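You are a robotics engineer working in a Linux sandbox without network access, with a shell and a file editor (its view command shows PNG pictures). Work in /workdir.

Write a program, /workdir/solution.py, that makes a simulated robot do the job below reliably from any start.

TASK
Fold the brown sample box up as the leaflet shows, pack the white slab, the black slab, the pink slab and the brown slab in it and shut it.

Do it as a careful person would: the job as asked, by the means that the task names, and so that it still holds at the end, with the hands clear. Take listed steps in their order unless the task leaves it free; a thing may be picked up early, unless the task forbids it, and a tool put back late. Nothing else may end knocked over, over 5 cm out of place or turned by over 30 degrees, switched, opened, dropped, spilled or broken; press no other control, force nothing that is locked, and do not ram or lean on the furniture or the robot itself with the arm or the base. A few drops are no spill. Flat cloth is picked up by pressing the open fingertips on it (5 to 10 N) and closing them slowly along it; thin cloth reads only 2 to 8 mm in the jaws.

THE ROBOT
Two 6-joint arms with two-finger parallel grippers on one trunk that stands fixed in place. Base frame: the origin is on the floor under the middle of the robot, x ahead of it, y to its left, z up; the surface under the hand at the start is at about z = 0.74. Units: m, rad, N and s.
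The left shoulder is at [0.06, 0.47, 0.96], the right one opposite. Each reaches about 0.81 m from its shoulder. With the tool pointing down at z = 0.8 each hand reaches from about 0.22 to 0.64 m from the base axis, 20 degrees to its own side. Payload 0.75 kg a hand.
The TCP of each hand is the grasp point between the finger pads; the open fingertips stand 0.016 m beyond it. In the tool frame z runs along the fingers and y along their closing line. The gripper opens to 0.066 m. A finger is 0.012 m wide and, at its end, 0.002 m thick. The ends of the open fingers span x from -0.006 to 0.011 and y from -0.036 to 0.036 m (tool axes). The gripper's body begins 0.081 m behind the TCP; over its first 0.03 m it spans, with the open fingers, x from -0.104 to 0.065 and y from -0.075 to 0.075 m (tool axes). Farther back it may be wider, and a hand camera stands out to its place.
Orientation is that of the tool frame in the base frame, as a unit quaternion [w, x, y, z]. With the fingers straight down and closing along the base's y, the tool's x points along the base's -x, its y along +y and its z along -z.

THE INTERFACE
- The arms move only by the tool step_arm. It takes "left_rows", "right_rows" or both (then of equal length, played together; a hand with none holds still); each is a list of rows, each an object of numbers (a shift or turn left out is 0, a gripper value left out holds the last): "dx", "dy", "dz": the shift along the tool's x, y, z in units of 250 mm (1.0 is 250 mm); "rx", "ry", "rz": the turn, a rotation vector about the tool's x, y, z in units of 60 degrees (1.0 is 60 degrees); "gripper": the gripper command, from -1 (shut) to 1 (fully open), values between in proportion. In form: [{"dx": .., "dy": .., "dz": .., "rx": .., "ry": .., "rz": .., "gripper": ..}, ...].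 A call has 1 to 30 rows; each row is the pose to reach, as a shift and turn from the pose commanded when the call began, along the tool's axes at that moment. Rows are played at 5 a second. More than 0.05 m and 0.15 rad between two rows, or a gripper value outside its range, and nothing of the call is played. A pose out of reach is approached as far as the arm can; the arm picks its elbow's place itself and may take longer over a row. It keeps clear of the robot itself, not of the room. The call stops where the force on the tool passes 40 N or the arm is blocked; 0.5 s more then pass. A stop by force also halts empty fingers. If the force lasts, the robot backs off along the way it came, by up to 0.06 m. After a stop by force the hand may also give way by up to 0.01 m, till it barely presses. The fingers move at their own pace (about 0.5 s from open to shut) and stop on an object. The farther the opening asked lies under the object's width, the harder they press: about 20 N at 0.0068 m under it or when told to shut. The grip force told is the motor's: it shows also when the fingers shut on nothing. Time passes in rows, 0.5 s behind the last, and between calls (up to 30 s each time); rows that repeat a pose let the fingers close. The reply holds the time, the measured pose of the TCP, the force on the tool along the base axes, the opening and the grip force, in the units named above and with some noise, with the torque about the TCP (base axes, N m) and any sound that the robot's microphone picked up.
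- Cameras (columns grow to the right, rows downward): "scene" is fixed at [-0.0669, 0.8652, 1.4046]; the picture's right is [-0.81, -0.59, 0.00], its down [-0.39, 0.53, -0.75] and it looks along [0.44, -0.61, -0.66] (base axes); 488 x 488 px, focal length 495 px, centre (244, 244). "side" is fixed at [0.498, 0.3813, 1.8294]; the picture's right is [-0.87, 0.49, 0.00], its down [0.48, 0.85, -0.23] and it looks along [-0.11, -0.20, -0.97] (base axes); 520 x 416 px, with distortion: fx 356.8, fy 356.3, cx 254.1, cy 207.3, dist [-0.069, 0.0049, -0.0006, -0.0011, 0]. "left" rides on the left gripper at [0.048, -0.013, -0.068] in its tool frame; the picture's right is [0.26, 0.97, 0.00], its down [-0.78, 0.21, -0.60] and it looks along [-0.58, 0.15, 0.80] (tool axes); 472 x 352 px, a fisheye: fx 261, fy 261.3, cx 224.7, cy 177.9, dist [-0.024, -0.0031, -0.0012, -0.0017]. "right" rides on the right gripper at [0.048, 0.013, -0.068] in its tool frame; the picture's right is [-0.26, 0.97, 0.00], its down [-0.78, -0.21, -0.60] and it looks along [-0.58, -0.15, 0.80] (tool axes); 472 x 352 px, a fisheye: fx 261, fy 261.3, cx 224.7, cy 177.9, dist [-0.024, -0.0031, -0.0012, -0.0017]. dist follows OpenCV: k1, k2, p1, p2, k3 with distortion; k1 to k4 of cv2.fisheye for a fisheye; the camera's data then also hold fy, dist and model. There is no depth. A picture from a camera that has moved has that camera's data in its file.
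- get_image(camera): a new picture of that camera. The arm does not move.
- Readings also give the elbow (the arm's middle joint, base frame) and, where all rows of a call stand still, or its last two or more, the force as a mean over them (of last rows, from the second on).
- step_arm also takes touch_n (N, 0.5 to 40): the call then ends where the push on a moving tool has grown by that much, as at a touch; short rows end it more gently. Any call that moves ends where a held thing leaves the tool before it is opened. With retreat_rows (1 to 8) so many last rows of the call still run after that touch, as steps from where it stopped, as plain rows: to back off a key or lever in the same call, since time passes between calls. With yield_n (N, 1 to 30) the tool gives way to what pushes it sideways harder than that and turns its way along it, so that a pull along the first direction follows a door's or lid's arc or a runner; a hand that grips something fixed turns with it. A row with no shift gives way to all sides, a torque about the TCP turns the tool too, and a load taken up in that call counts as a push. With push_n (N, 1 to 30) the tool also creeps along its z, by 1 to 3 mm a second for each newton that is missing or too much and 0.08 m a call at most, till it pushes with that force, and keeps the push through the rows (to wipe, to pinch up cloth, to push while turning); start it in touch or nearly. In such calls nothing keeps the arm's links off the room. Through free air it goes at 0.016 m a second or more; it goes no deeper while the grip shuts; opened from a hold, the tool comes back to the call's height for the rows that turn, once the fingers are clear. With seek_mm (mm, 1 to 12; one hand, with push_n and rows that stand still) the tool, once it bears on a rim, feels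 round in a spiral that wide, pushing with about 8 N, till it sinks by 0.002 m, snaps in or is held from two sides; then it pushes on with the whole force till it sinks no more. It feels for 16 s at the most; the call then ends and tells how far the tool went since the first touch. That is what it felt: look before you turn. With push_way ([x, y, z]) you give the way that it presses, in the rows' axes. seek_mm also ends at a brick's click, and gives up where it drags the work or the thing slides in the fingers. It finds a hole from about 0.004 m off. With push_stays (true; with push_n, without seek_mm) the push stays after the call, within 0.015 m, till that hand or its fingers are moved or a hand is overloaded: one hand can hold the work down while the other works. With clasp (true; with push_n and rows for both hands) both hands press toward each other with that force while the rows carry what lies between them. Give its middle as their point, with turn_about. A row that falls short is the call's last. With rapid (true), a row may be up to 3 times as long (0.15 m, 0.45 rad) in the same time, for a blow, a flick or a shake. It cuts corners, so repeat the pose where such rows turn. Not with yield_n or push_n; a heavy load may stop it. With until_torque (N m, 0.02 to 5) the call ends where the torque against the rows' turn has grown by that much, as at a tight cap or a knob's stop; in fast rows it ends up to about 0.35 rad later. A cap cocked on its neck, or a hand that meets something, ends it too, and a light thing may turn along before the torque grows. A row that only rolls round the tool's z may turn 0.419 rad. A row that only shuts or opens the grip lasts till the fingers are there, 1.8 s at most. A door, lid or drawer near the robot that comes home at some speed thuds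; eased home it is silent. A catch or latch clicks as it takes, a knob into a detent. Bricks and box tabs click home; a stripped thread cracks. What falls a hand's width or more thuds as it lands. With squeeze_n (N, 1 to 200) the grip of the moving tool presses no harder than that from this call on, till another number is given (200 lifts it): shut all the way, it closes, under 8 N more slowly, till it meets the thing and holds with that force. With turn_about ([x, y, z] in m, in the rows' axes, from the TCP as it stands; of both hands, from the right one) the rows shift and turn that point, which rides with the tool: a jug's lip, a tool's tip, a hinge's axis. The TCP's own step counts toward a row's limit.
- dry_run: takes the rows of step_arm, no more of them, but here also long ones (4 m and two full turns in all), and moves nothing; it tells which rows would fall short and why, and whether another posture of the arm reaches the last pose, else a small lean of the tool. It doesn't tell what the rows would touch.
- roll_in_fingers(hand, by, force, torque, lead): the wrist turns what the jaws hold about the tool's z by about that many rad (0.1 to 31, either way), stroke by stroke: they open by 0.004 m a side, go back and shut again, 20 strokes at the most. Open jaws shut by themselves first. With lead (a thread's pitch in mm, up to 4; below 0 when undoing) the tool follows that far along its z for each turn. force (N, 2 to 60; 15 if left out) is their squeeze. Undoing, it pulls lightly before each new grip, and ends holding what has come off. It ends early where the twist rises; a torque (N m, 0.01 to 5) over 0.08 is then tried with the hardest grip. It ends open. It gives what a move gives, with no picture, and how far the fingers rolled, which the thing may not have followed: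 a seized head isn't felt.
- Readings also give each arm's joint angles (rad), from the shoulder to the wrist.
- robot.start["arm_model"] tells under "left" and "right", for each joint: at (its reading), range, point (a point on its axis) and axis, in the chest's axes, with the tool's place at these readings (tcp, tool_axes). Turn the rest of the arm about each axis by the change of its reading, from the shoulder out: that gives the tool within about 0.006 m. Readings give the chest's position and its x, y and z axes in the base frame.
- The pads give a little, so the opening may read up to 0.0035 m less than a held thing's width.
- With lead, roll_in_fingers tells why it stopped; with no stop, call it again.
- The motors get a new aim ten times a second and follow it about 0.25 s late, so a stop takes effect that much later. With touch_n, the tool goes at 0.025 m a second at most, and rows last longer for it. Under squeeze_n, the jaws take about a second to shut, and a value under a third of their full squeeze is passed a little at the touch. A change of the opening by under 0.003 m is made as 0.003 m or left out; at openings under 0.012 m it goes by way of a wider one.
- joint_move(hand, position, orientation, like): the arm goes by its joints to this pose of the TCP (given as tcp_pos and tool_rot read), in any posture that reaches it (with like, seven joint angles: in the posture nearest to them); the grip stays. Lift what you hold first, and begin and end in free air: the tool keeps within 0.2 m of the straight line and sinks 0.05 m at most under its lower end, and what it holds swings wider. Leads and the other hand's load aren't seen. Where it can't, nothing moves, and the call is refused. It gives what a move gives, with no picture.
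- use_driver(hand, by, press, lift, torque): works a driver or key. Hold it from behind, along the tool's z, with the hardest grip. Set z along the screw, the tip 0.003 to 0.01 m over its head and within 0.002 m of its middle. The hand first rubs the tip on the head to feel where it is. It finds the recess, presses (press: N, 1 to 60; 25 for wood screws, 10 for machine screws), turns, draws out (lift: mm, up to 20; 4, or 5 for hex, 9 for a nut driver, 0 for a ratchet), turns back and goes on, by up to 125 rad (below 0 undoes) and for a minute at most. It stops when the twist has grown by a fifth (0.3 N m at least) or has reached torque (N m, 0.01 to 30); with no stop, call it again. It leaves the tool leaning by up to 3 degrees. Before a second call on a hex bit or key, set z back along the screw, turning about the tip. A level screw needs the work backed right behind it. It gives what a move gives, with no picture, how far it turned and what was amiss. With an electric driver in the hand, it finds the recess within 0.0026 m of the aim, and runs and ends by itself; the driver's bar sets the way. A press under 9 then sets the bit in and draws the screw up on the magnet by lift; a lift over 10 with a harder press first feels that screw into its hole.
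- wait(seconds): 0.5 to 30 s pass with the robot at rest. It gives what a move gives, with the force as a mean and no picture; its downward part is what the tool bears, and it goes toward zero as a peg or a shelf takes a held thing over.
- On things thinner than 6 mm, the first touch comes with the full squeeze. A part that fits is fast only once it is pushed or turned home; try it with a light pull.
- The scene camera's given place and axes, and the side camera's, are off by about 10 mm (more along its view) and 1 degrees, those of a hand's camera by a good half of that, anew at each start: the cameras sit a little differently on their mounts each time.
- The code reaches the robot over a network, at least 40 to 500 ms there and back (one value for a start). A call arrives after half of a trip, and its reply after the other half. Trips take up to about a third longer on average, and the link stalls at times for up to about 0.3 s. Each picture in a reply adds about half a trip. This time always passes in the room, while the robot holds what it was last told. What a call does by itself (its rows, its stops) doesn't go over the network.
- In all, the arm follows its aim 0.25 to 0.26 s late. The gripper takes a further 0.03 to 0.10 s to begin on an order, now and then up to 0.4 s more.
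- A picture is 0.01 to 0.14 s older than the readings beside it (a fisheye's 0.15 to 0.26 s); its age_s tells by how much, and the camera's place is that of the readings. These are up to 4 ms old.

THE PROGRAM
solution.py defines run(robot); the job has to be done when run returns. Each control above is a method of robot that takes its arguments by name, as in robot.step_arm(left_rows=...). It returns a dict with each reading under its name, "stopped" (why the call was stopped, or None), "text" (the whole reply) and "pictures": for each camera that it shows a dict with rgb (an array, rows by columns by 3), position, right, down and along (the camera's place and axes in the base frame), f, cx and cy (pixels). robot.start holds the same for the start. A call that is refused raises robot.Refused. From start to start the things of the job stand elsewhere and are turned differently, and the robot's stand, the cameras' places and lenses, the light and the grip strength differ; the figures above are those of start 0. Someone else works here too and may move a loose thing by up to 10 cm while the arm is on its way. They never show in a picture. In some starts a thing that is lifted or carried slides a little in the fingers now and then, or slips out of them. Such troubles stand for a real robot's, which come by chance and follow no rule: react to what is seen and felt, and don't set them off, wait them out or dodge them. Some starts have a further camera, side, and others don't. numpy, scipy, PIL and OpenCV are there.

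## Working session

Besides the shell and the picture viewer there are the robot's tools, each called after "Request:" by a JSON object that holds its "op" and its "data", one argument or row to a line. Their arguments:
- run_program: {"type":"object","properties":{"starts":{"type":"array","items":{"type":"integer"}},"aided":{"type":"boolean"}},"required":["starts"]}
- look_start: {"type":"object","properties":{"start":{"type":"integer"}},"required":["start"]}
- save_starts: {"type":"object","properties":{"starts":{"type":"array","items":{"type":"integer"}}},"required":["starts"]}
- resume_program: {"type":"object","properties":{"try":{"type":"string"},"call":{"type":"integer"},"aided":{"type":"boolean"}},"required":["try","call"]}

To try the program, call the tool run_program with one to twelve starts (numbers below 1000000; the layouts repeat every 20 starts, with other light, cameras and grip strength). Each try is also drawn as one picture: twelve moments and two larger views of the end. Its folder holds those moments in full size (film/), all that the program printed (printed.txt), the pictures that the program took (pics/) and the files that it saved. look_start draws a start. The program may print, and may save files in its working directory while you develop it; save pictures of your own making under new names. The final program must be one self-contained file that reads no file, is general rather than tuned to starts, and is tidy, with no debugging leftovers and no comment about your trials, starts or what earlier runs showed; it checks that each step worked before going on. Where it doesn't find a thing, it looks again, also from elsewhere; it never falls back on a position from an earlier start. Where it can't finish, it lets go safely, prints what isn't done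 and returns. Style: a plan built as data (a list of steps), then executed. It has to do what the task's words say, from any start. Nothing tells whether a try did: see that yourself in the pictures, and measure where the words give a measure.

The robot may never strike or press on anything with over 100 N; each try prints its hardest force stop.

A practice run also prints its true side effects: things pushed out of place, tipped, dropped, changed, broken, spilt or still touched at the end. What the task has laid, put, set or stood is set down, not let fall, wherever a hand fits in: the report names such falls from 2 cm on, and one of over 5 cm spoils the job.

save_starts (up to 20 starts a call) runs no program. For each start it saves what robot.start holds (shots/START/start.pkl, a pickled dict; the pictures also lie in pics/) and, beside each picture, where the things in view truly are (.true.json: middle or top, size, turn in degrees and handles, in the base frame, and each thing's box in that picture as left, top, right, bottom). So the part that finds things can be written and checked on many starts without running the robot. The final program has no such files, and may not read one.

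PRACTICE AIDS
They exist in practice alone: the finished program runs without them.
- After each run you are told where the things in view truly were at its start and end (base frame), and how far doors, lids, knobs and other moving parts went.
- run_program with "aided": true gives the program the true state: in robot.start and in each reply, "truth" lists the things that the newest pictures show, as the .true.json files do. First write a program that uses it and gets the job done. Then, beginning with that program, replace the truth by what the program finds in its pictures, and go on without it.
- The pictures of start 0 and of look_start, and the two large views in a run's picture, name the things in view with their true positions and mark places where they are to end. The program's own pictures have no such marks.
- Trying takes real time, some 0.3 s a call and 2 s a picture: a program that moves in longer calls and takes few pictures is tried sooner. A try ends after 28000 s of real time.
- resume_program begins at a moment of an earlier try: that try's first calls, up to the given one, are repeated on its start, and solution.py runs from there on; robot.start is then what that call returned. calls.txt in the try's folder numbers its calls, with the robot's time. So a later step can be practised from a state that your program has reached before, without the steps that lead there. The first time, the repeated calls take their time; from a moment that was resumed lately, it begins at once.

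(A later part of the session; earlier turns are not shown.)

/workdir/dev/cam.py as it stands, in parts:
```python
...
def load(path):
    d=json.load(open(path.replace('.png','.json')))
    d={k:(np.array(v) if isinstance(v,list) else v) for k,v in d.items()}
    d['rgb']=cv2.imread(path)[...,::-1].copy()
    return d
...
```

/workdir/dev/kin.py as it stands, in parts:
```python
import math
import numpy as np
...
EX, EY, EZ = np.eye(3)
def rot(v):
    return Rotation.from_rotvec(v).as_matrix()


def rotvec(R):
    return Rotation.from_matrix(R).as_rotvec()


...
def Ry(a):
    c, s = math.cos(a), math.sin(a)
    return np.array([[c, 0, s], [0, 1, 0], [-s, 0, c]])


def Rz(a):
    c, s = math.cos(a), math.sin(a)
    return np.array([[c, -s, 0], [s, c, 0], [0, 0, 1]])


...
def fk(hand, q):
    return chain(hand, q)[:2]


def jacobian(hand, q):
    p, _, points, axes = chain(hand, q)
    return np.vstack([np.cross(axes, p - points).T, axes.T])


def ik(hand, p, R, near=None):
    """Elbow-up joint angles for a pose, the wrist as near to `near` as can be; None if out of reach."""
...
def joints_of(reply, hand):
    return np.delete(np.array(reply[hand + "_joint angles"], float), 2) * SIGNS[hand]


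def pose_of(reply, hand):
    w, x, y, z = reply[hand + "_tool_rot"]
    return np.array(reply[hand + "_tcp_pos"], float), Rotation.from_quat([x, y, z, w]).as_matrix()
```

```bash
cd /workdir/dev && python3 -c "
from kin import *
import pickle
np.set_printoptions(linewidth=200,suppress=True,precision=1)
for s in (0,1):
    log=pickle.load(open(f'../runs/003_start{s}/log.pkl','rb'))
    if s==0:
      for i,(q,r) in enumerate(log[:30]):
        h='left'; qm=joints_of(r,h); J=jacobian(h,qm)
        if i%2==0: print(i,((q[h]-qm)*1000).round(), (J.T@np.r_[r[h+'_wrist_force'],r[h+'_torque']]).round(1), r['clock'])
    for h in ('left','right'):
        E=[];D=[];T=[]
        for i in range(42,len(log)):
            q,r=log[i]; d=q[h]-log[i-1][0][h]
            qm=joints_of(r,h); e=q[h]-qm
            if not d.any():
                if i<50: print('   hold',(E[-1]*1000).round(),(e*1000).round())
                continue
            E.append(e);D.append(d);T.append(jacobian(h,qm).T@np.r_[r[h+'_wrist_force'],r[h+'_torque']])
        E,D,T=map(np.array,(E,D,T))
        print(s,h)
        for j in range(6):
            m=abs(D[:,j])>0.03
            p=E[m&(D[:,j]>0),j]*1000;n=E[m&(D[:,j]<0),j]*1000
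            k=np.polyfit(E[:,j],T[:,j],1)
            print('  j',j,'+: %.1f (%.1f)  -: %.1f (%.1f)'%(p.mean(),p.std(),n.mean(),n.std()),'kp %.1f off %.2f'%tuple(k))
"

```

```text
0 [ 1. -1. -1.  3.  1.  2.] [-0.1 -1.3 -1.2 -0.1 -0.1 -0. ] 3.7
2 [ 4. -7. -9.  3.  0.  5.] [-0.3  1.4  4.5 -0.3  2.  -0.1] 5.4
4 [ 1. -6. -8.  3. -2.  2.] [-0.2  1.2  4.4 -0.3  2.1 -0.1] 6.9
6 [ -1.  -3. -11.   9.   6.  -3.] [ 0.   0.5  3.3 -0.2  1.8 -0.1] 8.5
8 [ -0.  -2. -14.   9.   6.  -4.] [-0.4  1.1  4.4 -0.4  2.1 -0. ] 10.1
10 [  3.   0. -17.   2.   8.   1.] [ 0.1  1.   4.6 -0.2  2.3 -0. ] 11.7
12 [  2.   1. -20.   1.   8.   2.] [ 0.2  1.1  4.4 -0.2  2.1 -0.1] 13.2
14 [ -3.  -2. -16.   3.   1.  -7.] [ 0.   1.2  4.5 -0.1  2.3  0. ] 14.8
16 [  1. -10.  -6.  -5.  -6.  -0.] [ 0.2 -0.   0.8  0.1  0.8  0. ] 16.5
18 [ -2. -18.  -0.  -1.  -3.  -8.] [ 0.6 -0.7 -2.2  0.5 -0.8  0. ] 18.1
20 [  1. -26.   3.  -9.  -1.  -1.] [ 0.2 -0.7 -3.3  0.4 -1.7  0.1] 19.7
22 [ -4. -34.   4.   2.  -5. -10.] [ 0.1 -0.3 -3.5  0.3 -2.   0.1] 21.3
24 [ -3. -35.   6.   0.  -9.  -8.] [ 0.3 -0.1 -3.9  0.3 -2.3  0.1] 22.9
26 [ -4. -34.   6.  -1.  -6.  -9.] [ 0.2 -0.2 -4.1  0.2 -2.4  0.1] 24.4
28 [ -1. -31.   1.   5.  -1.  -4.] [-0.1 -0.4 -4.  -0.1 -2.3 -0. ] 26.0
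   hold [-2. -7. -4.  4. -9. -7.] [-2. -9. -2.  4. -7. -7.]
   hold [ 6. -7.  8.  5. -6.  0.] [ 6. -9.  6.  5. -6.  2.]
0 left
  j 0 +: 3.0 (1.9)  -: -1.4 (2.5) kp -41.4 off 0.07
  j 1 +: -3.0 (2.4)  -: -34.7 (2.6) kp -52.6 off -0.42
  j 2 +: 2.8 (3.1)  -: -15.0 (2.5) kp -335.1 off -1.77
  j 3 +: 2.9 (2.1)  -: -4.1 (2.9) kp -26.4 off -0.05
  j 4 +: 3.1 (3.2)  -: -5.0 (3.4) kp -20.8 off -0.04
  j 5 +: 4.0 (1.8)  -: -4.4 (3.2) kp -2.1 off 0.01
   hold [  5. -40.   7.  -9.  -4.  -0.] [  3. -38.   5.  -6.  -4.  -0.]
   hold [ -5. -34.  -1.   7.   8.  -2.] [ -3. -34.  -3.   5.   4.   2.]
0 right
  j 0 +: 4.1 (2.5)  -: -3.9 (2.5) kp -32.9 off 0.03
  j 1 +: -3.5 (3.3)  -: -37.2 (3.1) kp -62.9 off -0.81
  j 2 +: 3.1 (3.0)  -: -13.8 (4.1) kp -363.9 off -2.02
  j 3 +: 1.6 (2.2)  -: -4.7 (2.9) kp -6.2 off -0.03
  j 4 +: 4.5 (3.5)  -: -5.8 (3.0) kp -22.3 off -0.11
  j 5 +: 6.5 (3.2)  -: -1.1 (3.1) kp -2.4 off 0.00
   hold [-5. -2. -4.  6. -7. -7.] [-3. -3. -4.  6. -5. -7.]
   hold [ 1. -4.  4. 10. -8. -7.] [ 1. -6.  3.  2. -6. -2.]
1 left
  j 0 +: 3.6 (2.0)  -: -2.7 (1.8) kp -54.3 off 0.08
  j 1 +: 0.2 (2.4)  -: -33.9 (3.1) kp -53.7 off -0.46
  j 2 +: 1.7 (2.7)  -: -13.7 (3.2) kp -382.1 off -2.12
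  j 3 +: 3.8 (2.8)  -: -3.1 (2.5) kp -22.8 off -0.00
  j 4 +: 4.4 (3.1)  -: -6.2 (2.5) kp -65.5 off -0.13
  j 5 +: 4.1 (3.1)  -: -3.6 (3.8) kp -3.8 off -0.00
   hold [  3. -38.   3.  -4.  -2.   1.] [  3. -37.   0.  -2.  -2.   3.]
   hold [ -1. -39.   1.   4.   8.   5.] [ -1. -37.  -1.   2.   6.   5.]
1 right
  j 0 +: 3.0 (1.6)  -: -1.8 (1.7) kp -45.8 off 0.12
  j 1 +: -3.1 (1.9)  -: -39.7 (1.9) kp -48.8 off -0.41
  j 2 +: 3.4 (2.3)  -: -15.4 (2.8) kp -339.7 off -1.81
  j 3 +: 2.8 (2.0)  -: -4.4 (2.3) kp -13.5 off -0.01
  j 4 +: 4.5 (3.2)  -: -4.3 (3.2) kp -3.3 off 0.04
  j 5 +: 5.5 (2.9)  -: -0.9 (3.3) kp -1.6 off 0.00
```

```bash
cd /workdir
cd dev && cat > motion.py <<'EOF'


TIP = 0.016
OPEN = 0.066
HANDS = ("left", "right")
SAG = np.array([0.0005, -0.019, -0.006, 0.0, 0.0, 0.0])
FRICTION = np.array([0.003, 0.0165, 0.0085, 0.0033, 0.0045, 0.0038])
ROW_KEYS = ("dx", "dy", "dz", "rx", "ry", "rz")


class Failed(Exception):
    """A step could not be done."""


def unit(v):
    return np.asarray(v, float) / np.linalg.norm(v)


def between(a, b, step, turn):
    """Poses (place, axes, gap) from a to b, without a."""
    w = rotvec(b[1] @ a[1].T)
    n = max(1, math.ceil(max(np.linalg.norm(b[0] - a[0]) / step, np.linalg.norm(w) / turn) - 1e-6))
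    return [(a[0] + (b[0] - a[0]) * i / n, rot(w * i / n) @ a[1], a[2] + (b[2] - a[2]) * i / n)
            for i in range(1, n + 1)]


class Arm:
    """One arm's aim and the command that makes its soft joints come to rest on that aim."""

    def __init__(self, hand, reply):
        self.hand = hand
        self.read(reply)
        self.command = (self.p, self.R)
        self.aim = (self.p, self.R, self.gap)
        self.aim_q = self.q.copy()
        self.side = np.zeros(6)
        self.bias = np.zeros(6)

    def read(self, reply):
        self.p, self.R = pose_of(reply, self.hand)
        self.q = joints_of(reply, self.hand)
        self.gap = reply[self.hand + "_finger_gap"]
        self.force = np.array(reply[self.hand + "_wrist_force"])

    def plan(self, poses):
        """For each pose: its joint angles, the side that friction is on, and the pose to command."""
        q, side, out = self.aim_q, self.side, []
        for pose in poses:
            new = ik(self.hand, pose[0], pose[1], q)
            if new is None:
                raise Failed("the %s hand cannot reach %s" % (self.hand, pose[0].round(3)))
            side = np.clip(side + (new - q) / 0.002, -1, 1)
            q = new
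            out.append((pose, q, side, fk(self.hand, q + SAG + FRICTION * side + self.bias)))
        return out


class Body:
    """Moves both arms along paths of poses (place, axes, gap)."""

    def __init__(self, robot):
        self.robot = robot
        self.reply = robot.start
        self.arms = {h: Arm(h, robot.start) for h in HANDS}

    def take(self, reply):
        self.reply = reply
        for arm in self.arms.values():
            arm.read(reply)

    def play(self, paths, step=0.025, turn=0.11, **options):
        """Follows the paths together; returns why the robot stopped, or None."""
        plans = {}
        for hand, path in paths.items():
            arm, poses = self.arms[hand], []
            for pose in path:
                poses += between(poses[-1] if poses else arm.aim, pose, step, turn)
            plans[hand] = arm.plan(poses)
        count = max(len(plan) for plan in plans.values())
        for first in range(0, count, 30):
            rows, parts = {}, {}
            for hand, plan in plans.items():
                p0, R0 = self.arms[hand].command
                parts[hand] = [plan[min(i, len(plan) - 1)] for i in range(first, min(count, first + 30))]
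                rows[hand + "_rows"] = [
                    dict(zip(ROW_KEYS, np.r_[R0.T @ (p - p0) / 0.25, rotvec(R0.T @ R) / math.radians(60)].tolist()),
                         gripper=float(np.clip(2 * pose[2] / OPEN - 1, -1, 1)))
                    for pose, _, _, (p, R) in parts[hand]]
            self.take(self.robot.step_arm(**rows, **options))
            stopped = self.reply["stopped"]
            for hand, part in parts.items():
                self.settle_books(self.arms[hand], part, stopped)
            if stopped:
                return stopped
        return None

    @staticmethod
    def settle_books(arm, part, stopped):
        if not stopped:
            arm.aim, arm.aim_q, arm.side, arm.command = part[-1]
            return
        found = re.search(r"row (\d+)", stopped)
        row = min(int(found.group(1)), len(part)) - 1 if found else len(part) - 1
        a, b = part[row - 1][3] if row else arm.command, part[row][3]
        way = b[0] - a[0]
        share = float(np.clip((arm.p - a[0]) @ way / max(way @ way, 1e-8), -2, 1))
        arm.command = (a[0] + way * share, rot(rotvec(b[1] @ a[1].T) * max(share, 0)) @ a[1])
        arm.aim, arm.aim_q, arm.side = (arm.p, arm.R, part[row][0][2]), arm.q.copy(), part[row][2]

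    def trim(self, hands, gain=0.8):
        """In free air: learns what is left between aim and reading."""
        for hand in hands:
            arm = self.arms[hand]
            arm.bias = arm.bias + gain * np.clip(arm.aim_q - arm.q, -0.04, 0.04) * (np.abs(arm.side) > 0.9)
EOF
sed -i 's/^import math$/import math\nimport re/' kin.py
cat > explib.py <<'EOF'


DOWN = np.diag([-1.0, 1.0, -1.0])
D2R = math.pi / 180
SHORT = {'left side': 'LS', 'right side': 'RS', 'left front ear': 'LFE', 'right front ear': 'RFE', 'left back ear': 'LBE', 'right back ear': 'RBE',
         'front wall': 'FW', 'wall top': 'WT', 'inner wall': 'IW', 'back wall': 'BW', 'lid': 'LID', 'lid flap': 'FLAP', 'left lid wing': 'LW', 'right lid wing': 'RW'}
def tstate(reply):
    T = {t['name']: t for t in reply.get('truth', [])}
    b = T.get('brown sample box')
    s = '' if b is None else 'box %s y%s t%s ' % (b['centre'], b['yaw'], b['tilt'])
    return s + ' '.join('%s=%d' % (v, T['brown sample box ' + k]['now']) for k, v in SHORT.items() if 'brown sample box ' + k in T and T['brown sample box ' + k]['now'] != 0)
def tframe(reply):
    b = [t for t in reply['truth'] if t['name'] == 'brown sample box'][0]
    return np.array([b['centre'][0], b['centre'][1], 0.740]), Rz(b['yaw'] * D2R)
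def at(tip, R, gap, y=0.0):
    return (np.asarray(tip, float) - R @ np.array([0, y, TIP]), R, gap)
def say(B, tag, hand='left'):
    a = B.arms[hand]
    print('%-10s err %s F %s gap %.1f | %s' % (tag, ((a.p - a.aim[0]) * 1000).round().astype(int), a.force.round().astype(int), a.gap * 1000, tstate(B.reply)), B.reply['stopped'][:60] if B.reply['stopped'] else '')
EOF
cat > exp_a.py <<'EOF'

def run(robot):
    B = Body(robot)
    o, Rb = tframe(robot.start)
    W = lambda x, y, z: o + Rb @ np.array([x, y, z])
    L, Rr = B.arms['left'], B.arms['right']
    # holder
    hp = W(-0.02, -0.075, 0.003)
    az = math.atan2(hp[1] + 0.47, hp[0] - 0.06)
    Rh = Rz(az) @ Ry(-42 * D2R) @ DOWN
    # lifter: tool y along box X
    def Rl(tilt): return Rb @ Ry(tilt * D2R) @ Rz(-90 * D2R) @ DOWN
    B.play({'left': [at(W(0.16, 0.04, 0.12), Rl(20), OPEN, 0.033)]}); say(B, 'Lup')
    B.play({'right': [at(hp + [0, -0.05, 0.12], Rh, 0), at(hp + [0, 0, 0.02], Rh, 0)]}); say(B, 'Rup', 'right')
    B.trim(HANDS)
    B.play({'right': [at(hp - [0, 0, 0.02], Rh, 0)]}, step=0.005, touch_n=4); say(B, 'Rtouch', 'right')
    print(Rr.p + Rr.R[:, 2] * TIP - hp)
    B.play({'right': [(Rr.p - [0, 0, 0.012], Rh, 0)]}); say(B, 'Rpress', 'right')
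    B.play({'left': [at(W(0.16, 0.04, 0.02), Rl(20), OPEN, 0.033)]}); say(B, 'Llow')
    B.trim(['left'])
    B.play({'left': [at(W(0.16, 0.04, -0.02), Rl(20), OPEN, 0.033)]}, step=0.005, touch_n=3); say(B, 'Ltouch')
    tip = Rb.T @ (L.p + L.R @ [0, 0.033, TIP] - o); print(tip)
    z0 = tip[2]
    robot.get_image(camera='left'); robot.get_image(camera='side'); robot.get_image(camera='scene')
    for x, z in ((0.15, -0.001), (0.145, -0.001), (0.14, -0.001), (0.135, -0.001), (0.133, 0.004), (0.13, 0.010), (0.125, 0.018), (0.115, 0.028), (0.105, 0.032), (0.092, 0.034)):
        B.play({'left': [at(W(x, 0.04, z0 + z), Rl(20), OPEN, 0.033)]}, step=0.005); say(B, 'x%.3f' % x)
        if x in (0.135, 0.125): robot.get_image(camera='left')
    robot.get_image(camera='left'); robot.get_image(camera='scene')
    B.play({'left': [at(W(0.135, 0.04, 0.04), Rl(20), OPEN, 0.033)]}, step=0.01); say(B, 'back')
    B.take(robot.wait(seconds=5)); say(B, 'wait')
EOF
cat > b.sh <<'EOF'
cd /workdir/dev; cat kin.py motion.py explib.py $1 > ../solution.py; python3 -m py_compile ../solution.py
EOF
sh b.sh exp_a.py
```

```text
(no output)
```

Request:
{"op": "run_program", "data": {
  "starts": [1],
  "aided": true
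}}

```text
start 1: the program ran to its end; ended at 31 s after 25 calls; force stops 0; side effects: none; picture: runs/004_start1/film.png
truly, at the start (base frame, m): brown sample box middle [0.377, 0.18, 0.741], turned 2.0 degrees; white slab middle [0.346, -0.196, 0.759], turned 1.0 degrees; brown sample box inside top [0.377, 0.182, 0.743], turned 2.0 degrees; black slab middle [0.436, -0.198, 0.759], turned -4.0 degrees; pink slab middle [0.348, -0.091, 0.759], turned -2.0 degrees; brown slab middle [0.438, -0.093, 0.759], turned 3.0 degrees; brown sample box left side middle [0.26, 0.177, 0.741], turned to 0.0 degrees (shut 90.0, open 0.0); brown sample box front wall middle [0.38, 0.058, 0.741], turned to -0.0 degrees (shut 90.0, open 0.0); sample job board middle [0.392, -0.145, 0.744], turned -1.0 degrees; brown sample box left front ear middle [0.263, 0.055, 0.741], turned to -0.0 degrees (shut 90.0, open 0.0); brown sample box wall top middle [0.381, 0.029, 0.741], turned to -0.0 degrees (shut 90.0, open 0.0); brown sample box inner wall middle [0.382, 0.001, 0.741], turned to 0.0 degrees (shut 90.0, open 0.0); brown sample box right side middle [0.494, 0.184, 0.741], turned to 0.0 degrees (shut 90.0, open 0.0); brown sample box right front ear middle [0.497, 0.061, 0.741], turned to -0.0 degrees (shut 90.0, open 0.0); brown sample box back wall middle [0.373, 0.303, 0.741], turned to -0.0 degrees (shut 90.0, open 0.0); brown sample box left back ear middle [0.257, 0.299, 0.741], turned to 0.0 degrees (shut 90.0, open 0.0)
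truly, at the end (base frame, m): brown sample box middle [0.377, 0.18, 0.741], turned 2.0 degrees; white slab middle [0.346, -0.196, 0.759], turned 1.0 degrees; brown sample box inside top [0.377, 0.182, 0.743], turned 2.0 degrees; black slab middle [0.436, -0.198, 0.759], turned -4.0 degrees; pink slab middle [0.348, -0.091, 0.759], turned -2.0 degrees; brown slab middle [0.438, -0.093, 0.759], turned 3.0 degrees; brown sample box front wall middle [0.38, 0.058, 0.741], turned to -0.0 degrees (shut 90.0, open 0.0); brown sample box right side middle [0.494, 0.184, 0.741], turned to 0.0 degrees (shut 90.0, open 0.0); brown sample box wall top middle [0.381, 0.029, 0.741], turned to -0.0 degrees (shut 90.0, open 0.0); brown sample box left front ear middle [0.263, 0.055, 0.741], turned to -0.0 degrees (shut 90.0, open 0.0); brown sample box inner wall middle [0.382, 0.001, 0.741], turned to 0.0 degrees (shut 90.0, open 0.0); brown sample box right back ear middle [0.49, 0.305, 0.741], turned to 0.0 degrees (shut 90.0, open 0.0); brown sample box left side middle [0.26, 0.177, 0.741], turned to 0.0 degrees (shut 90.0, open 0.0); brown sample box right front ear middle [0.497, 0.061, 0.741], turned to -0.0 degrees (shut 90.0, open 0.0); brown sample box back wall middle [0.373, 0.303, 0.741], turned to -0.0 degrees (shut 90.0, open 0.0); brown sample box right lid wing middle [0.477, 0.426, 0.741], turned to 0.0 degrees (shut 90.0, open 0.0)
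truly, parts that move: brown sample box left side turns from 90 (shut) to 0 (open) degrees: 0 at the start, 0 to 0 on the way, 0 at the end; brown sample box front wall turns from 90 (shut) to 0 (open) degrees: -0 at the start, -0 to -0 on the way, -0 at the end; brown sample box left front ear turns from 90 (shut) to 0 (open) degrees: -0 at the start, -0 to -0 on the way, -0 at the end; brown sample box wall top turns from 90 (shut) to 0 (open) degrees: -0 at the start, -0 to -0 on the way, -0 at the end; brown sample box inner wall turns from 90 (shut) to 0 (open) degrees: 0 at the start, 0 to 0 on the way, 0 at the end; brown sample box right side turns from 90 (shut) to 0 (open) degrees: 0 at the start, 0 to 0 on the way, 0 at the end; brown sample box right front ear turns from 90 (shut) to 0 (open) degrees: -0 at the start, -0 to -0 on the way, -0 at the end; brown sample box back wall turns from 90 (shut) to 0 (open) degrees: -0 at the start, -0 to -0 on the way, -0 at the end
Lup        err [ 1 -2  7] F [-25  12  -3] gap 66.0 | box [0.377, 0.18, 0.741] y2.0 t0  
Rup        err [3 1 7] F [ -6 -16   6] gap 0.0 | box [0.377, 0.18, 0.741] y2.0 t0  
Rtouch     err [0 0 0] F [-1 -1 -3] gap 0.0 | box [0.377, 0.18, 0.741] y2.0 t0  stopped in row 4 (right hand): the force on the tool changed
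[-0.00091121 -0.00095746  0.00731532]
Rpress     err [ 2  2 15] F [ 1 -1  3] gap 0.0 | box [0.377, 0.18, 0.741] y2.0 t0  
Llow       err [ 2 -1  8] F [4 0 5] gap 66.0 | box [0.377, 0.18, 0.741] y2.0 t0  
Ltouch     err [0 0 0] F [-15   8   0] gap 66.0 | box [0.377, 0.18, 0.741] y2.0 t0  stopped in row 1 (left hand): the force on the tool changed 
[0.16088526 0.0398076  0.02674895]
x0.150     err [-3 -2 -7] F [ 8 -5 -6] gap 66.0 | box [0.377, 0.18, 0.741] y2.0 t0  
x0.145     err [-2 -2 -7] F [ 24 -10  -6] gap 66.0 | box [0.377, 0.18, 0.741] y2.0 t0  
x0.140     err [-3 -2 -7] F [ 23 -12  -5] gap 66.0 | box [0.377, 0.18, 0.741] y2.0 t0  
x0.135     err [-3 -3 -7] F [ 23 -11  -5] gap 66.0 | box [0.377, 0.18, 0.741] y2.0 t0  
x0.133     err [-3 -3 -7] F [20 -9 -6] gap 66.0 | box [0.377, 0.18, 0.741] y2.0 t0  
x0.130     err [-4 -2 -7] F [21 -9 -5] gap 66.0 | box [0.377, 0.18, 0.741] y2.0 t0  
x0.125     err [-4 -3 -7] F [ 20 -10  -4] gap 66.0 | box [0.377, 0.18, 0.741] y2.0 t0  
x0.115     err [-2 -2 -5] F [20 -9 -4] gap 66.0 | box [0.377, 0.18, 0.741] y2.0 t0  
x0.105     err [-1 -2 -6] F [20 -9 -4] gap 66.0 | box [0.377, 0.18, 0.741] y2.0 t0  
x0.092     err [-2 -2 -6] F [18 -9 -4] gap 66.0 | box [0.377, 0.18, 0.741] y2.0 t0  
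back       err [ 0 -2 -1] F [-19   8   2] gap 66.0 | box [0.377, 0.18, 0.741] y2.0 t0  
wait       err [ 1 -2 -1] F [-10   5   2] gap 66.0 | box [0.377, 0.18, 0.741] y2.0 t0
```

```bash
cd /workdir/dev && python3 - <<'EOF'
s=open('motion.py').read()
s=s.replace("self.command = (self.p, self.R)\n","self.command = fk(hand, self.q + SAG)\n")
open('motion.py','w').write(s)
s=open('exp_a.py').read()
s=s.replace("""    B.play({'right': [at(hp - [0, 0, 0.02], Rh, 0)]}, step=0.005, touch_n=4); say(B, 'Rtouch', 'right')
    print(Rr.p + Rr.R[:, 2] * TIP - hp)
    B.play({'right': [(Rr.p - [0, 0, 0.012], Rh, 0)]}); say(B, 'Rpress', 'right')
""","""    for z in (0.01, 0.005, 0, -0.005, -0.01, -0.015):
        B.play({'right': [at(hp + [0, 0, z], Rh, 0)]}, step=0.005); say(B, 'R%.3f' % z, 'right')
""")
s=s.replace("""    B.play({'left': [at(W(0.16, 0.04, -0.02), Rl(20), OPEN, 0.033)]}, step=0.005, touch_n=3); say(B, 'Ltouch')
""","""    for z in (0.01, 0.005, 0, -0.005, -0.01):
        B.play({'left': [at(W(0.16, 0.04, z), Rl(20), OPEN, 0.033)]}, step=0.005); say(B, 'L%.3f' % z)
""")
open('exp_a.py','w').write(s)
EOF
sh b.sh exp_a.py
```

```text
(no output)
```

Request:
{"op": "run_program", "data": {
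  "starts": [1],
  "aided": true
}}

```text
start 1: the program ran to its end; ended at 37 s after 33 calls; force stops 0; side effects: sample box is still touched; picture: runs/005_start1/film.png
truly, at the start (base frame, m): brown sample box middle [0.377, 0.18, 0.741], turned 2.0 degrees; white slab middle [0.346, -0.196, 0.759], turned 1.0 degrees; brown sample box inside top [0.377, 0.182, 0.743], turned 2.0 degrees; black slab middle [0.436, -0.198, 0.759], turned -4.0 degrees; pink slab middle [0.348, -0.091, 0.759], turned -2.0 degrees; brown slab middle [0.438, -0.093, 0.759], turned 3.0 degrees; brown sample box left side middle [0.26, 0.177, 0.741], turned to 0.0 degrees (shut 90.0, open 0.0); brown sample box front wall middle [0.38, 0.058, 0.741], turned to -0.0 degrees (shut 90.0, open 0.0); sample job board middle [0.392, -0.145, 0.744], turned -1.0 degrees; brown sample box left front ear middle [0.263, 0.055, 0.741], turned to -0.0 degrees (shut 90.0, open 0.0); brown sample box wall top middle [0.381, 0.029, 0.741], turned to -0.0 degrees (shut 90.0, open 0.0); brown sample box inner wall middle [0.382, 0.001, 0.741], turned to 0.0 degrees (shut 90.0, open 0.0); brown sample box right side middle [0.494, 0.184, 0.741], turned to 0.0 degrees (shut 90.0, open 0.0); brown sample box right front ear middle [0.497, 0.061, 0.741], turned to -0.0 degrees (shut 90.0, open 0.0); brown sample box back wall middle [0.373, 0.303, 0.741], turned to -0.0 degrees (shut 90.0, open 0.0); brown sample box left back ear middle [0.257, 0.299, 0.741], turned to 0.0 degrees (shut 90.0, open 0.0)
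truly, at the end (base frame, m): brown sample box middle [0.374, 0.192, 0.741], turned 5.0 degrees; white slab middle [0.346, -0.196, 0.759], turned 1.0 degrees; brown sample box inside top [0.374, 0.194, 0.743], turned 5.0 degrees; black slab middle [0.436, -0.198, 0.759], turned -4.0 degrees; pink slab middle [0.348, -0.091, 0.759], turned -2.0 degrees; brown slab middle [0.438, -0.093, 0.759], turned 3.0 degrees; brown sample box front wall middle [0.385, 0.07, 0.742], turned to 0.0 degrees (shut 90.0, open 0.0); brown sample box right side middle [0.49, 0.203, 0.742], turned to 1.0 degrees (shut 90.0, open 0.0); brown sample box wall top middle [0.388, 0.041, 0.742], turned to -0.0 degrees (shut 90.0, open 0.0); brown sample box inner wall middle [0.39, 0.013, 0.742], turned to -0.0 degrees (shut 90.0, open 0.0); brown sample box left front ear middle [0.268, 0.059, 0.742], turned to 0.0 degrees (shut 90.0, open 0.0); brown sample box right back ear middle [0.479, 0.324, 0.742], turned to 0.0 degrees (shut 90.0, open 0.0); brown sample box left side middle [0.257, 0.181, 0.742], turned to 0.0 degrees (shut 90.0, open 0.0); brown sample box right front ear middle [0.502, 0.081, 0.742], turned to 0.0 degrees (shut 90.0, open 0.0); brown sample box back wall middle [0.363, 0.314, 0.741], turned to -0.0 degrees (shut 90.0, open 0.0); brown sample box left back ear middle [0.246, 0.303, 0.742], turned to 0.0 degrees (shut 90.0, open 0.0)
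truly, parts that move: brown sample box left side turns from 90 (shut) to 0 (open) degrees: 0 at the start, 0 to 0 on the way, 0 at the end; brown sample box front wall turns from 90 (shut) to 0 (open) degrees: -0 at the start, -0 to -0 on the way, 0 at the end; brown sample box left front ear turns from 90 (shut) to 0 (open) degrees: -0 at the start, -0 to -0 on the way, 0 at the end; brown sample box wall top turns from 90 (shut) to 0 (open) degrees: -0 at the start, -0 to -0 on the way, -0 at the end; brown sample box inner wall turns from 90 (shut) to 0 (open) degrees: 0 at the start, 0 to 0 on the way, -0 at the end; brown sample box right side turns from 90 (shut) to 0 (open) degrees: 0 at the start, 0 to 1.2 on the way, 1 at the end; brown sample box right front ear turns from 90 (shut) to 0 (open) degrees: -0 at the start, -0 to -0 on the way, 0 at the end; brown sample box back wall turns from 90 (shut) to 0 (open) degrees: -0 at the start, -0 to -0 on the way, -0 at the end
Lup        err [-2  1 -4] F [-24  12  -3] gap 66.0 | box [0.377, 0.18, 0.741] y2.0 t0  
Rup        err [-3 -2 -4] F [ -6 -15   5] gap 0.0 | box [0.377, 0.18, 0.741] y2.0 t0  
R0.010     err [-2  1 -2] F [ -8 -14   6] gap 0.0 | box [0.377, 0.18, 0.741] y2.0 t0  
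R0.005     err [-2  1 -1] F [ -9 -15   7] gap 0.0 | box [0.377, 0.18, 0.741] y2.0 t0  
R0.000     err [-1  3  3] F [ -9 -15   9] gap 0.0 | box [0.377, 0.182, 0.741] y2.0 t0  
R-0.005    err [0 5 8] F [ -9 -17  12] gap 0.0 | box [0.378, 0.184, 0.741] y2.0 t0  
R-0.010    err [ 1  7 13] F [ -9 -16  13] gap 0.0 | box [0.379, 0.186, 0.742] y2.0 t0  
R-0.015    err [ 2  9 18] F [ -8 -17  17] gap 0.0 | box [0.38, 0.188, 0.741] y2.0 t0  
Llow       err [0 1 0] F [ 6 -2  4] gap 66.0 | box [0.381, 0.188, 0.741] y2.0 t0  
L0.010     err [-2  2 -3] F [-10   4   5] gap 66.0 | box [0.381, 0.189, 0.741] y2.0 t0  
L0.005     err [-2  2 -4] F [-16   8   4] gap 66.0 | box [0.381, 0.189, 0.741] y2.0 t0  
L0.000     err [-2  2 -1] F [-16   9   8] gap 65.5 | box [0.381, 0.189, 0.741] y2.0 t0  
L-0.005    err [0 1 4] F [-28  15  13] gap 64.4 | box [0.381, 0.189, 0.741] y2.0 t0  
L-0.010    err [2 0 8] F [-23  12  16] gap 63.9 | box [0.381, 0.189, 0.741] y2.0 t0  
[ 0.16151572  0.04095768 -0.00162881]
x0.150     err [5 0 1] F [26 -9 -2] gap 66.0 | box [0.381, 0.189, 0.741] y2.0 t0  
x0.145     err [5 0 1] F [ 25 -10  -2] gap 66.0 | box [0.381, 0.189, 0.741] y2.0 t0  
x0.140     err [6 0 2] F [26 -8 -4] gap 66.0 | box [0.381, 0.189, 0.741] y2.0 t0  
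x0.135     err [8 4 1] F [28 -8 -5] gap 66.0 | box [0.378, 0.191, 0.741] y3.0 t0  
x0.133     err [ 6  7 -2] F [28 -6 -7] gap 66.0 | box [0.376, 0.191, 0.741] y4.0 t0 RS=1 
x0.130     err [-1 -2 -5] F [ 19 -10  -7] gap 66.0 | box [0.374, 0.192, 0.741] y5.0 t0 RS=1 
x0.125     err [-1 -2 -5] F [19 -9 -7] gap 66.0 | box [0.374, 0.192, 0.741] y5.0 t0 RS=1 
x0.115     err [-1 -2 -5] F [20 -8 -5] gap 66.0 | box [0.374, 0.192, 0.741] y5.0 t0 RS=1 
x0.105     err [ 0 -2 -4] F [20 -9 -6] gap 66.0 | box [0.374, 0.192, 0.741] y5.0 t0 RS=1 
x0.092     err [ 0 -3 -4] F [18 -9 -5] gap 66.0 | box [0.374, 0.192, 0.741] y5.0 t0 RS=1 
back       err [-1 -1 -1] F [-20  10   2] gap 66.0 | box [0.374, 0.192, 0.741] y5.0 t0 RS=1 
wait       err [ 1 -1 -1] F [-17   8   2] gap 66.0 | box [0.374, 0.192, 0.741] y5.0 t0 RS=1
```

```bash
cd /workdir/dev && cat > m.py <<'EOF'
import sys,glob,cv2,numpy as np,os
# usage: m.py run pattern [cols] [scale]
run=sys.argv[1]
if not os.path.isdir(run): run=sorted(glob.glob('/workdir/runs/*'+run+'*'))[-1]
fs=[]
for pat in sys.argv[2].split(','):
    fs+=sorted(glob.glob(f'{run}/pics/{pat}.png')) if not pat.startswith('film') else sorted(glob.glob(f'{run}/{pat}.png'))
cols=int(sys.argv[3]) if len(sys.argv)>3 else 3
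W=int(sys.argv[4]) if len(sys.argv)>4 else 472
H=int(W*0.78)
ims=[]
for f in fs:
    im=cv2.imread(f); k=min(W/im.shape[1],H/im.shape[0]); im=cv2.resize(im,None,fx=k,fy=k,interpolation=cv2.INTER_CUBIC if k>1 else cv2.INTER_AREA)
    im=(255*(im/255.)**0.8).astype(np.uint8)
    c=np.zeros((H,W,3),np.uint8); c[:im.shape[0],:im.shape[1]]=im[:H,:W]
    cv2.putText(c,os.path.basename(f)[:-4],(3,14),0,0.5,(0,255,255),1); ims.append(c)
while len(ims)%cols: ims.append(np.zeros((H,W,3),np.uint8))
cv2.imwrite('/workdir/pics/tmp.png',np.vstack([np.hstack(ims[i:i+cols]) for i in range(0,len(ims),cols)]))
print(len(fs))
EOF
python3 m.py 005_start1 '0[1-9]*' 3 560
```

```text
7
```

View /workdir/pics/tmp.png

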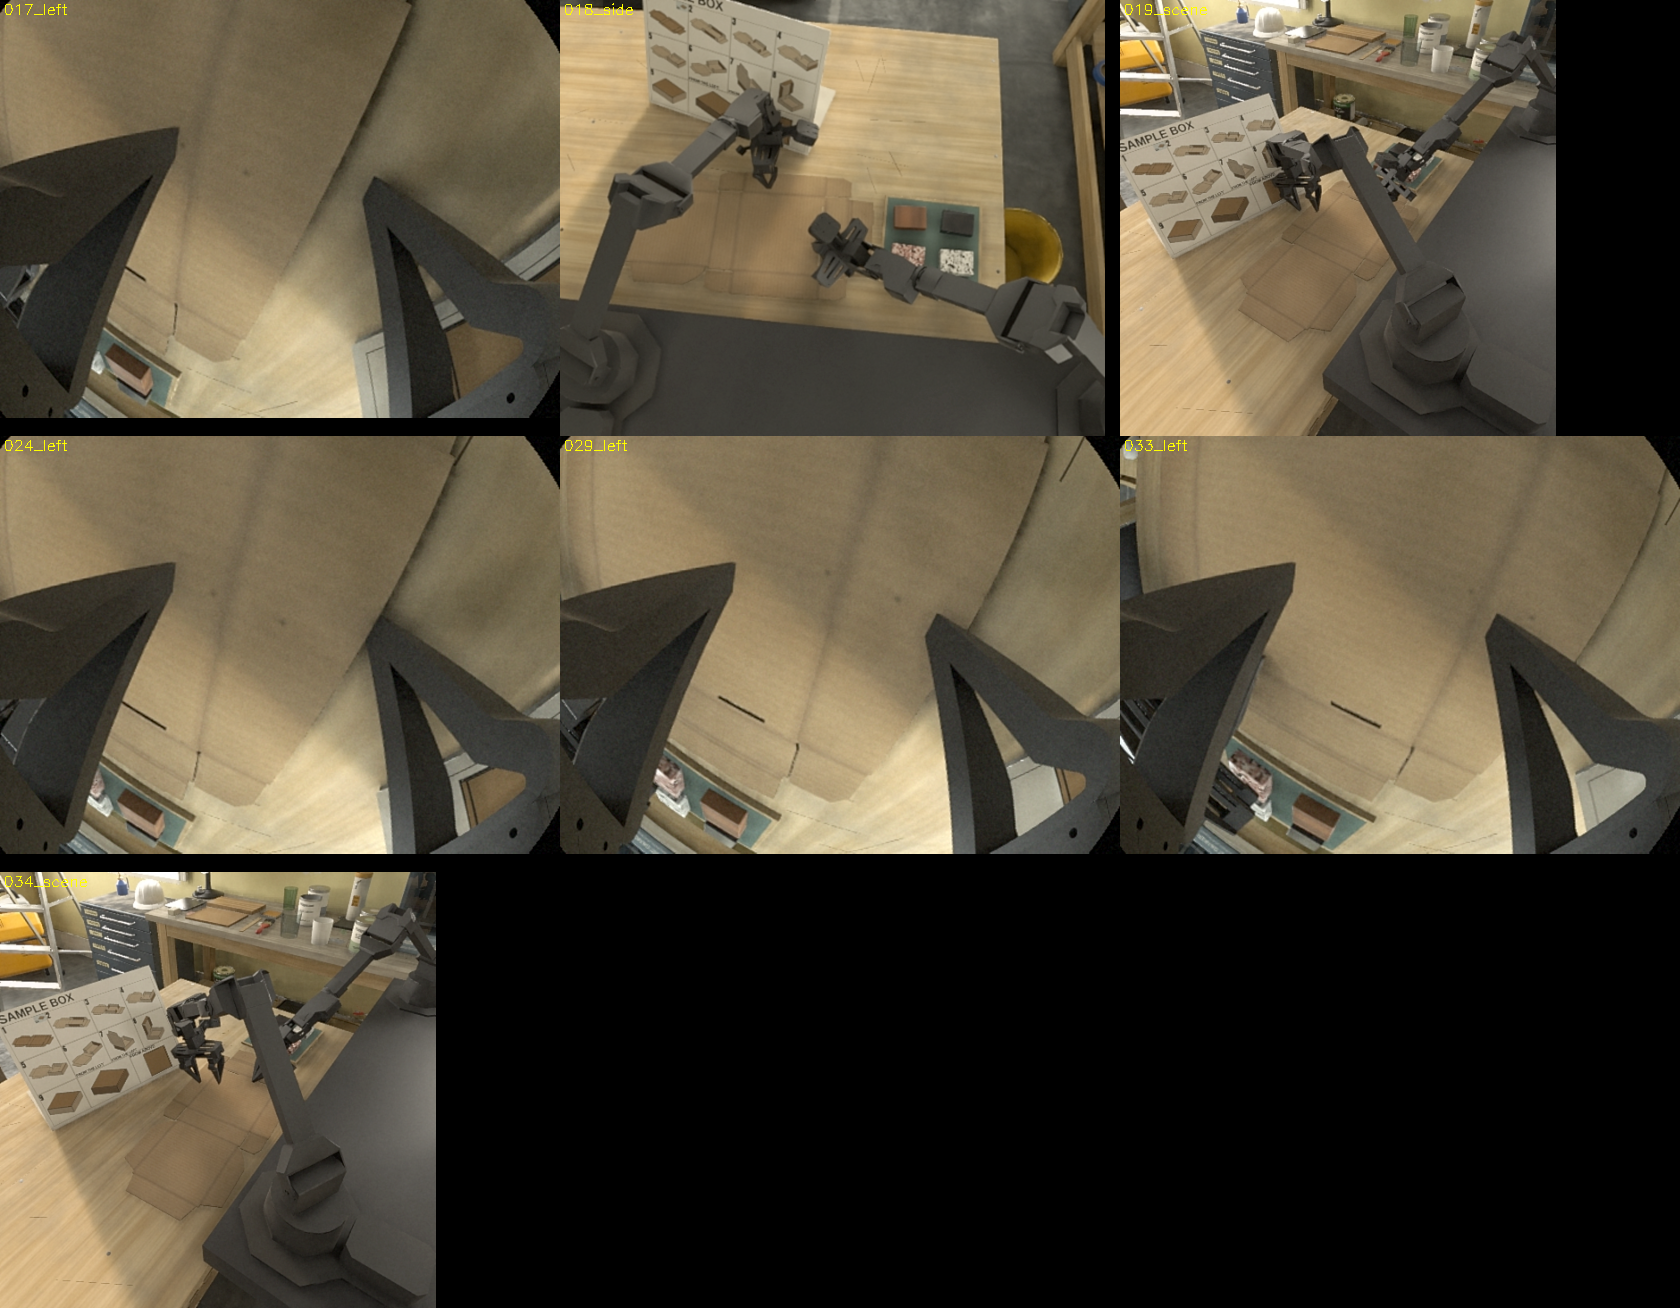

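```bash
cd /workdir
cd dev && cat > exp_b.py <<'EOF'

def run(robot):
    B = Body(robot)
    L = B.arms['left']
    def straddle(hinge, out, width, name, press=0.025, sq=5, tilt0=3, roll=40):
        o, Rb = tframe(B.reply)
        out = Rb @ np.array([out[0], out[1], 0.0]); h = o + Rb @ np.array([hinge[0], hinge[1], 0.003])
        ax = np.cross(out, EZ)    # turning about it lifts the outer edge
        best = None
        for s in (1, -1):
            y = s * out; R0 = np.array([np.cross(y, -EZ), y, -EZ]).T
            q = ik('left', h, R0)
            if q is not None and (best is None or abs(q[5]) < best[0]): best = (abs(q[5]), s, R0)
        _, s, R0 = best
        R = rot(-ax * tilt0 * D2R) @ R0
        m = (OPEN - width) / 2
        inner = h - out * m
        B.play({'left': [(L.aim[0] * [1, 1, 0] + [0, 0, 0.87], L.aim[1], OPEN), at(inner + [0, 0, 0.1], R, OPEN, -s * 0.033), at(inner + [0, 0, 0.02], R, OPEN, -s * 0.033)]}, squeeze_n=200); B.trim(['left'])
        B.play({'left': [at(inner + [0, 0, 0.008], R, OPEN, -s * 0.033)]}); say(B, name); B.trim(['left'])
        B.play({'left': [at(inner - [0, 0, press], R, OPEN, -s * 0.033)]}, step=0.008); say(B, 'press')
        robot.get_image(camera='left')
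        g = width + m - 0.004
        B.play({'left': [at(inner - [0, 0, press], R, g, -s * g / 2)]}, step=0.003, squeeze_n=sq); say(B, 'close'); print(B.reply['left_grasp_force'])
        robot.get_image(camera='left')
        for a in (5, 10, 20, 30, roll):
            Ra = rot(ax * a * D2R) @ R
            g = math.sqrt(width ** 2 + m * m + 2 * width * m * math.cos(a * 1.15 * D2R)) - 0.004
            B.play({'left': [at(inner - [0, 0, press], Ra, g, -s * g / 2)]}, turn=0.04); say(B, 'roll%d' % a)
        robot.get_image(camera='left')
        B.play({'left': [at(inner - [0, 0, press], Ra, OPEN, -s * 0.033)]}); say(B, 'open')
        B.play({'left': [at(inner + [0, 0, 0.03], Ra, OPEN, -s * 0.033)]}); say(B, 'off')
    B.play({'left': [at([0.36, 0.40, 1.0], DOWN, OPEN)]})
    robot.get_image(camera='left')
    straddle((0.0915, 0), (1, 0), 0.051, 'RS')
    straddle((-0.0915, 0), (-1, 0), 0.051, 'LS', sq=8)
    straddle((0, -0.155), (0, -1), 0.050, 'IW', sq=8, press=0.035)
    B.play({'left': [at([0.36, 0.2, 0.9], DOWN, OPEN)]}); say(B, 'end')
EOF
sh b.sh exp_b.py
```

```text
(no output)
```

Request:
{"op": "run_program", "data": {
  "starts": [11],
  "aided": true
}}

```text
start 11: the program ran to its end; ended at 87 s after 45 calls; force stops 7, the hardest at 66 N; side effects: none; picture: runs/006_start11/film.png
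truly, at the start (base frame, m): brown sample box middle [0.375, 0.269, 0.741], turned 1.0 degrees; white slab middle [0.456, -0.212, 0.759], turned 10.0 degrees; brown sample box inside top [0.375, 0.271, 0.743], turned 1.0 degrees; black slab middle [0.545, -0.199, 0.759], turned 5.0 degrees; pink slab middle [0.441, -0.108, 0.759], turned 7.0 degrees; brown slab middle [0.53, -0.095, 0.759], turned 12.0 degrees; sample job board middle [0.493, -0.154, 0.744], turned 8.0 degrees; brown sample box inner wall middle [0.379, 0.09, 0.741], turned to 0.0 degrees (shut 90.0, open 0.0); brown sample box front wall middle [0.378, 0.147, 0.741], turned to -0.0 degrees (shut 90.0, open 0.0); brown sample box left side middle [0.257, 0.266, 0.741], turned to 0.0 degrees (shut 90.0, open 0.0); brown sample box wall top middle [0.378, 0.118, 0.741], turned to -0.0 degrees (shut 90.0, open 0.0); brown sample box left front ear middle [0.261, 0.144, 0.741], turned to -0.0 degrees (shut 90.0, open 0.0); brown sample box right side middle [0.492, 0.272, 0.741], turned to 0.0 degrees (shut 90.0, open 0.0); brown sample box right front ear middle [0.495, 0.15, 0.741], turned to -0.0 degrees (shut 90.0, open 0.0); brown sample box back wall middle [0.371, 0.391, 0.741], turned to -0.0 degrees (shut 90.0, open 0.0); brown sample box left back ear middle [0.255, 0.388, 0.741], turned to 0.0 degrees (shut 90.0, open 0.0)
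truly, at the end (base frame, m): brown sample box middle [0.392, 0.257, 0.742], turned 3.0 degrees; white slab middle [0.456, -0.212, 0.759], turned 10.0 degrees; brown sample box inside top [0.392, 0.258, 0.743], turned 3.0 degrees; black slab middle [0.545, -0.199, 0.759], turned 5.0 degrees; pink slab middle [0.441, -0.108, 0.759], turned 7.0 degrees; brown slab middle [0.53, -0.095, 0.759], turned 12.0 degrees; brown sample box front wall middle [0.398, 0.135, 0.742], turned to -0.0 degrees (shut 90.0, open 0.0); brown sample box wall top middle [0.399, 0.106, 0.741], turned to 0.0 degrees (shut 90.0, open 0.0); brown sample box left side middle [0.275, 0.251, 0.742], turned to 0.2 degrees (shut 90.0, open 0.0); brown sample box left front ear middle [0.281, 0.129, 0.742], turned to 0.0 degrees (shut 90.0, open 0.0); brown sample box inner wall middle [0.401, 0.077, 0.742], turned to 0.1 degrees (shut 90.0, open 0.0); brown sample box right side middle [0.509, 0.262, 0.742], turned to 0.1 degrees (shut 90.0, open 0.0); brown sample box right front ear middle [0.515, 0.14, 0.742], turned to 0.1 degrees (shut 90.0, open 0.0); brown sample box back wall middle [0.386, 0.379, 0.741], turned to 0.0 degrees (shut 90.0, open 0.0); brown sample box left back ear middle [0.269, 0.373, 0.742], turned to 0.2 degrees (shut 90.0, open 0.0); sample job board middle [0.493, -0.154, 0.744], turned 8.0 degrees
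truly, parts that move: brown sample box inner wall turns from 90 (shut) to 0 (open) degrees: 0 at the start, 0 to 0.1 on the way, 0.1 at the end; brown sample box front wall turns from 90 (shut) to 0 (open) degrees: -0 at the start, -0 to 0.1 on the way, -0 at the end; brown sample box left side turns from 90 (shut) to 0 (open) degrees: 0 at the start, 0 to 0.2 on the way, 0.2 at the end; brown sample box wall top turns from 90 (shut) to 0 (open) degrees: -0 at the start, -0.1 to -0 on the way, 0 at the end; brown sample box left front ear turns from 90 (shut) to 0 (open) degrees: -0 at the start, -0 to -0 on the way, 0 at the end; brown sample box right side turns from 90 (shut) to 0 (open) degrees: 0 at the start, 0 to 0.1 on the way, 0.1 at the end; brown sample box right front ear turns from 90 (shut) to 0 (open) degrees: -0 at the start, -0 to 0.1 on the way, 0.1 at the end; brown sample box back wall turns from 90 (shut) to 0 (open) degrees: -0 at the start, -0 to 0.1 on the way, 0 at the end
s      err [0 0 0] F [-4  3 10] gap 66.0 | box [0.383, 0.264, 0.741] y2.0 t0 RS=0 FW=0 stopped in row 5 (left hand): the force on the tool passed i
close      err [0 0 0] F [ 0 -1  7] gap 59.6 | box [0.384, 0.263, 0.741] y2.0 t0 LS=0 RS=0 FW=0 stopped in row 8 (left hand): the force on the tool passed i
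7.3
roll5      err [0 0 0] F [ 2 -3  4] gap 54.0 | box [0.386, 0.264, 0.741] y2.0 t0 LS=0 RS=0 stopped in row 3 (left hand): the force on the tool passed i
roll10     err [0 0 0] F [ 6 -5  3] gap 54.0 | box [0.389, 0.263, 0.741] y3.0 t0 LS=0 RS=0 LBE=0 stopped in row 3 (left hand): the force on the tool passed i
roll20     err [0 0 0] F [ 3 -2  6] gap 53.6 | box [0.389, 0.263, 0.741] y3.0 t0 LS=0 RS=0 LBE=0 stopped in row 6 (left hand): the force on the tool passed i
roll30     err [10 -4 24] F [-11   7  20] gap 53.2 | box [0.39, 0.263, 0.741] y3.0 t0 LS=0 RS=0 LBE=0 
roll40     err [ 9 -5 24] F [-10   7  22] gap 52.8 | box [0.39, 0.263, 0.741] y3.0 t0 LS=0 RS=0 LBE=0 
open       err [10 -5 23] F [ 9 -2  9] gap 64.4 | box [0.39, 0.263, 0.741] y3.0 t0 LS=0 RS=0 LBE=0 FW=0 BW=0 
off        err [ 4 -1 12] F [10 -6 -7] gap 65.6 | box [0.389, 0.263, 0.741] y3.0 t0 LS=0 RS=0 LBE=0 FW=0 BW=0 
IW         err [ 2  1 12] F [-12  13   3] gap 65.6 | box [0.389, 0.263, 0.741] y3.0 t0 LS=0 RS=0 RFE=0 FW=0 BW=0 
press      err [0 0 0] F [ 6 -6  4] gap 64.8 | box [0.389, 0.263, 0.741] y3.0 t0 LS=0 RS=0 RFE=0 FW=0 BW=0 stopped in row 6 (left hand): the force on the tool passed i
close      err [  5 -11  35] F [ 0 -6 19] gap 54.0 | box [0.389, 0.263, 0.742] y3.0 t0 LS=0 RS=0 RFE=0 IW=0 BW=0 
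0.0
roll5      err [  6 -11  36] F [  8 -12   9] gap 54.2 | box [0.389, 0.263, 0.742] y3.0 t0 LS=0 RS=0 RFE=0 IW=0 BW=0 
roll10     err [  7 -11  37] F [ 6 -9 10] gap 54.2 | box [0.389, 0.263, 0.742] y3.0 t0 LS=0 RS=0 RFE=0 IW=0 BW=0 
roll20     err [10 -9 38] F [ 5 -6 11] gap 54.2 | box [0.39, 0.262, 0.742] y3.0 t0 LS=0 RS=0 RFE=0 WT=0 IW=0 
roll30     err [15 -9 39] F [ 6 -3  9] gap 54.0 | box [0.392, 0.259, 0.742] y3.0 t0 LS=0 RS=0 RFE=0 WT=0 IW=0 
roll40     err [16 -7 38] F [ 2  0 10] gap 50.4 | box [0.393, 0.257, 0.742] y3.0 t0 LS=0 RS=0 RFE=0 WT=0 IW=0 
open       err [ 14 -10  39] F [-9  6  3] gap 66.0 | box [0.392, 0.256, 0.742] y3.0 t0 LS=0 RS=0 RFE=0 IW=0 
off        err [ 6 -4 21] F [ 3 -1 -9] gap 66.0 | box [0.392, 0.257, 0.742] y3.0 t0 LS=0 RS=0 RFE=0 LBE=0 IW=0 
end        err [ 4 -6 26] F [ 0  2 -8] gap 66.0 | box [0.392, 0.257, 0.742] y3.0 t0 LS=0 RS=0 RFE=0 LBE=0 IW=0
```

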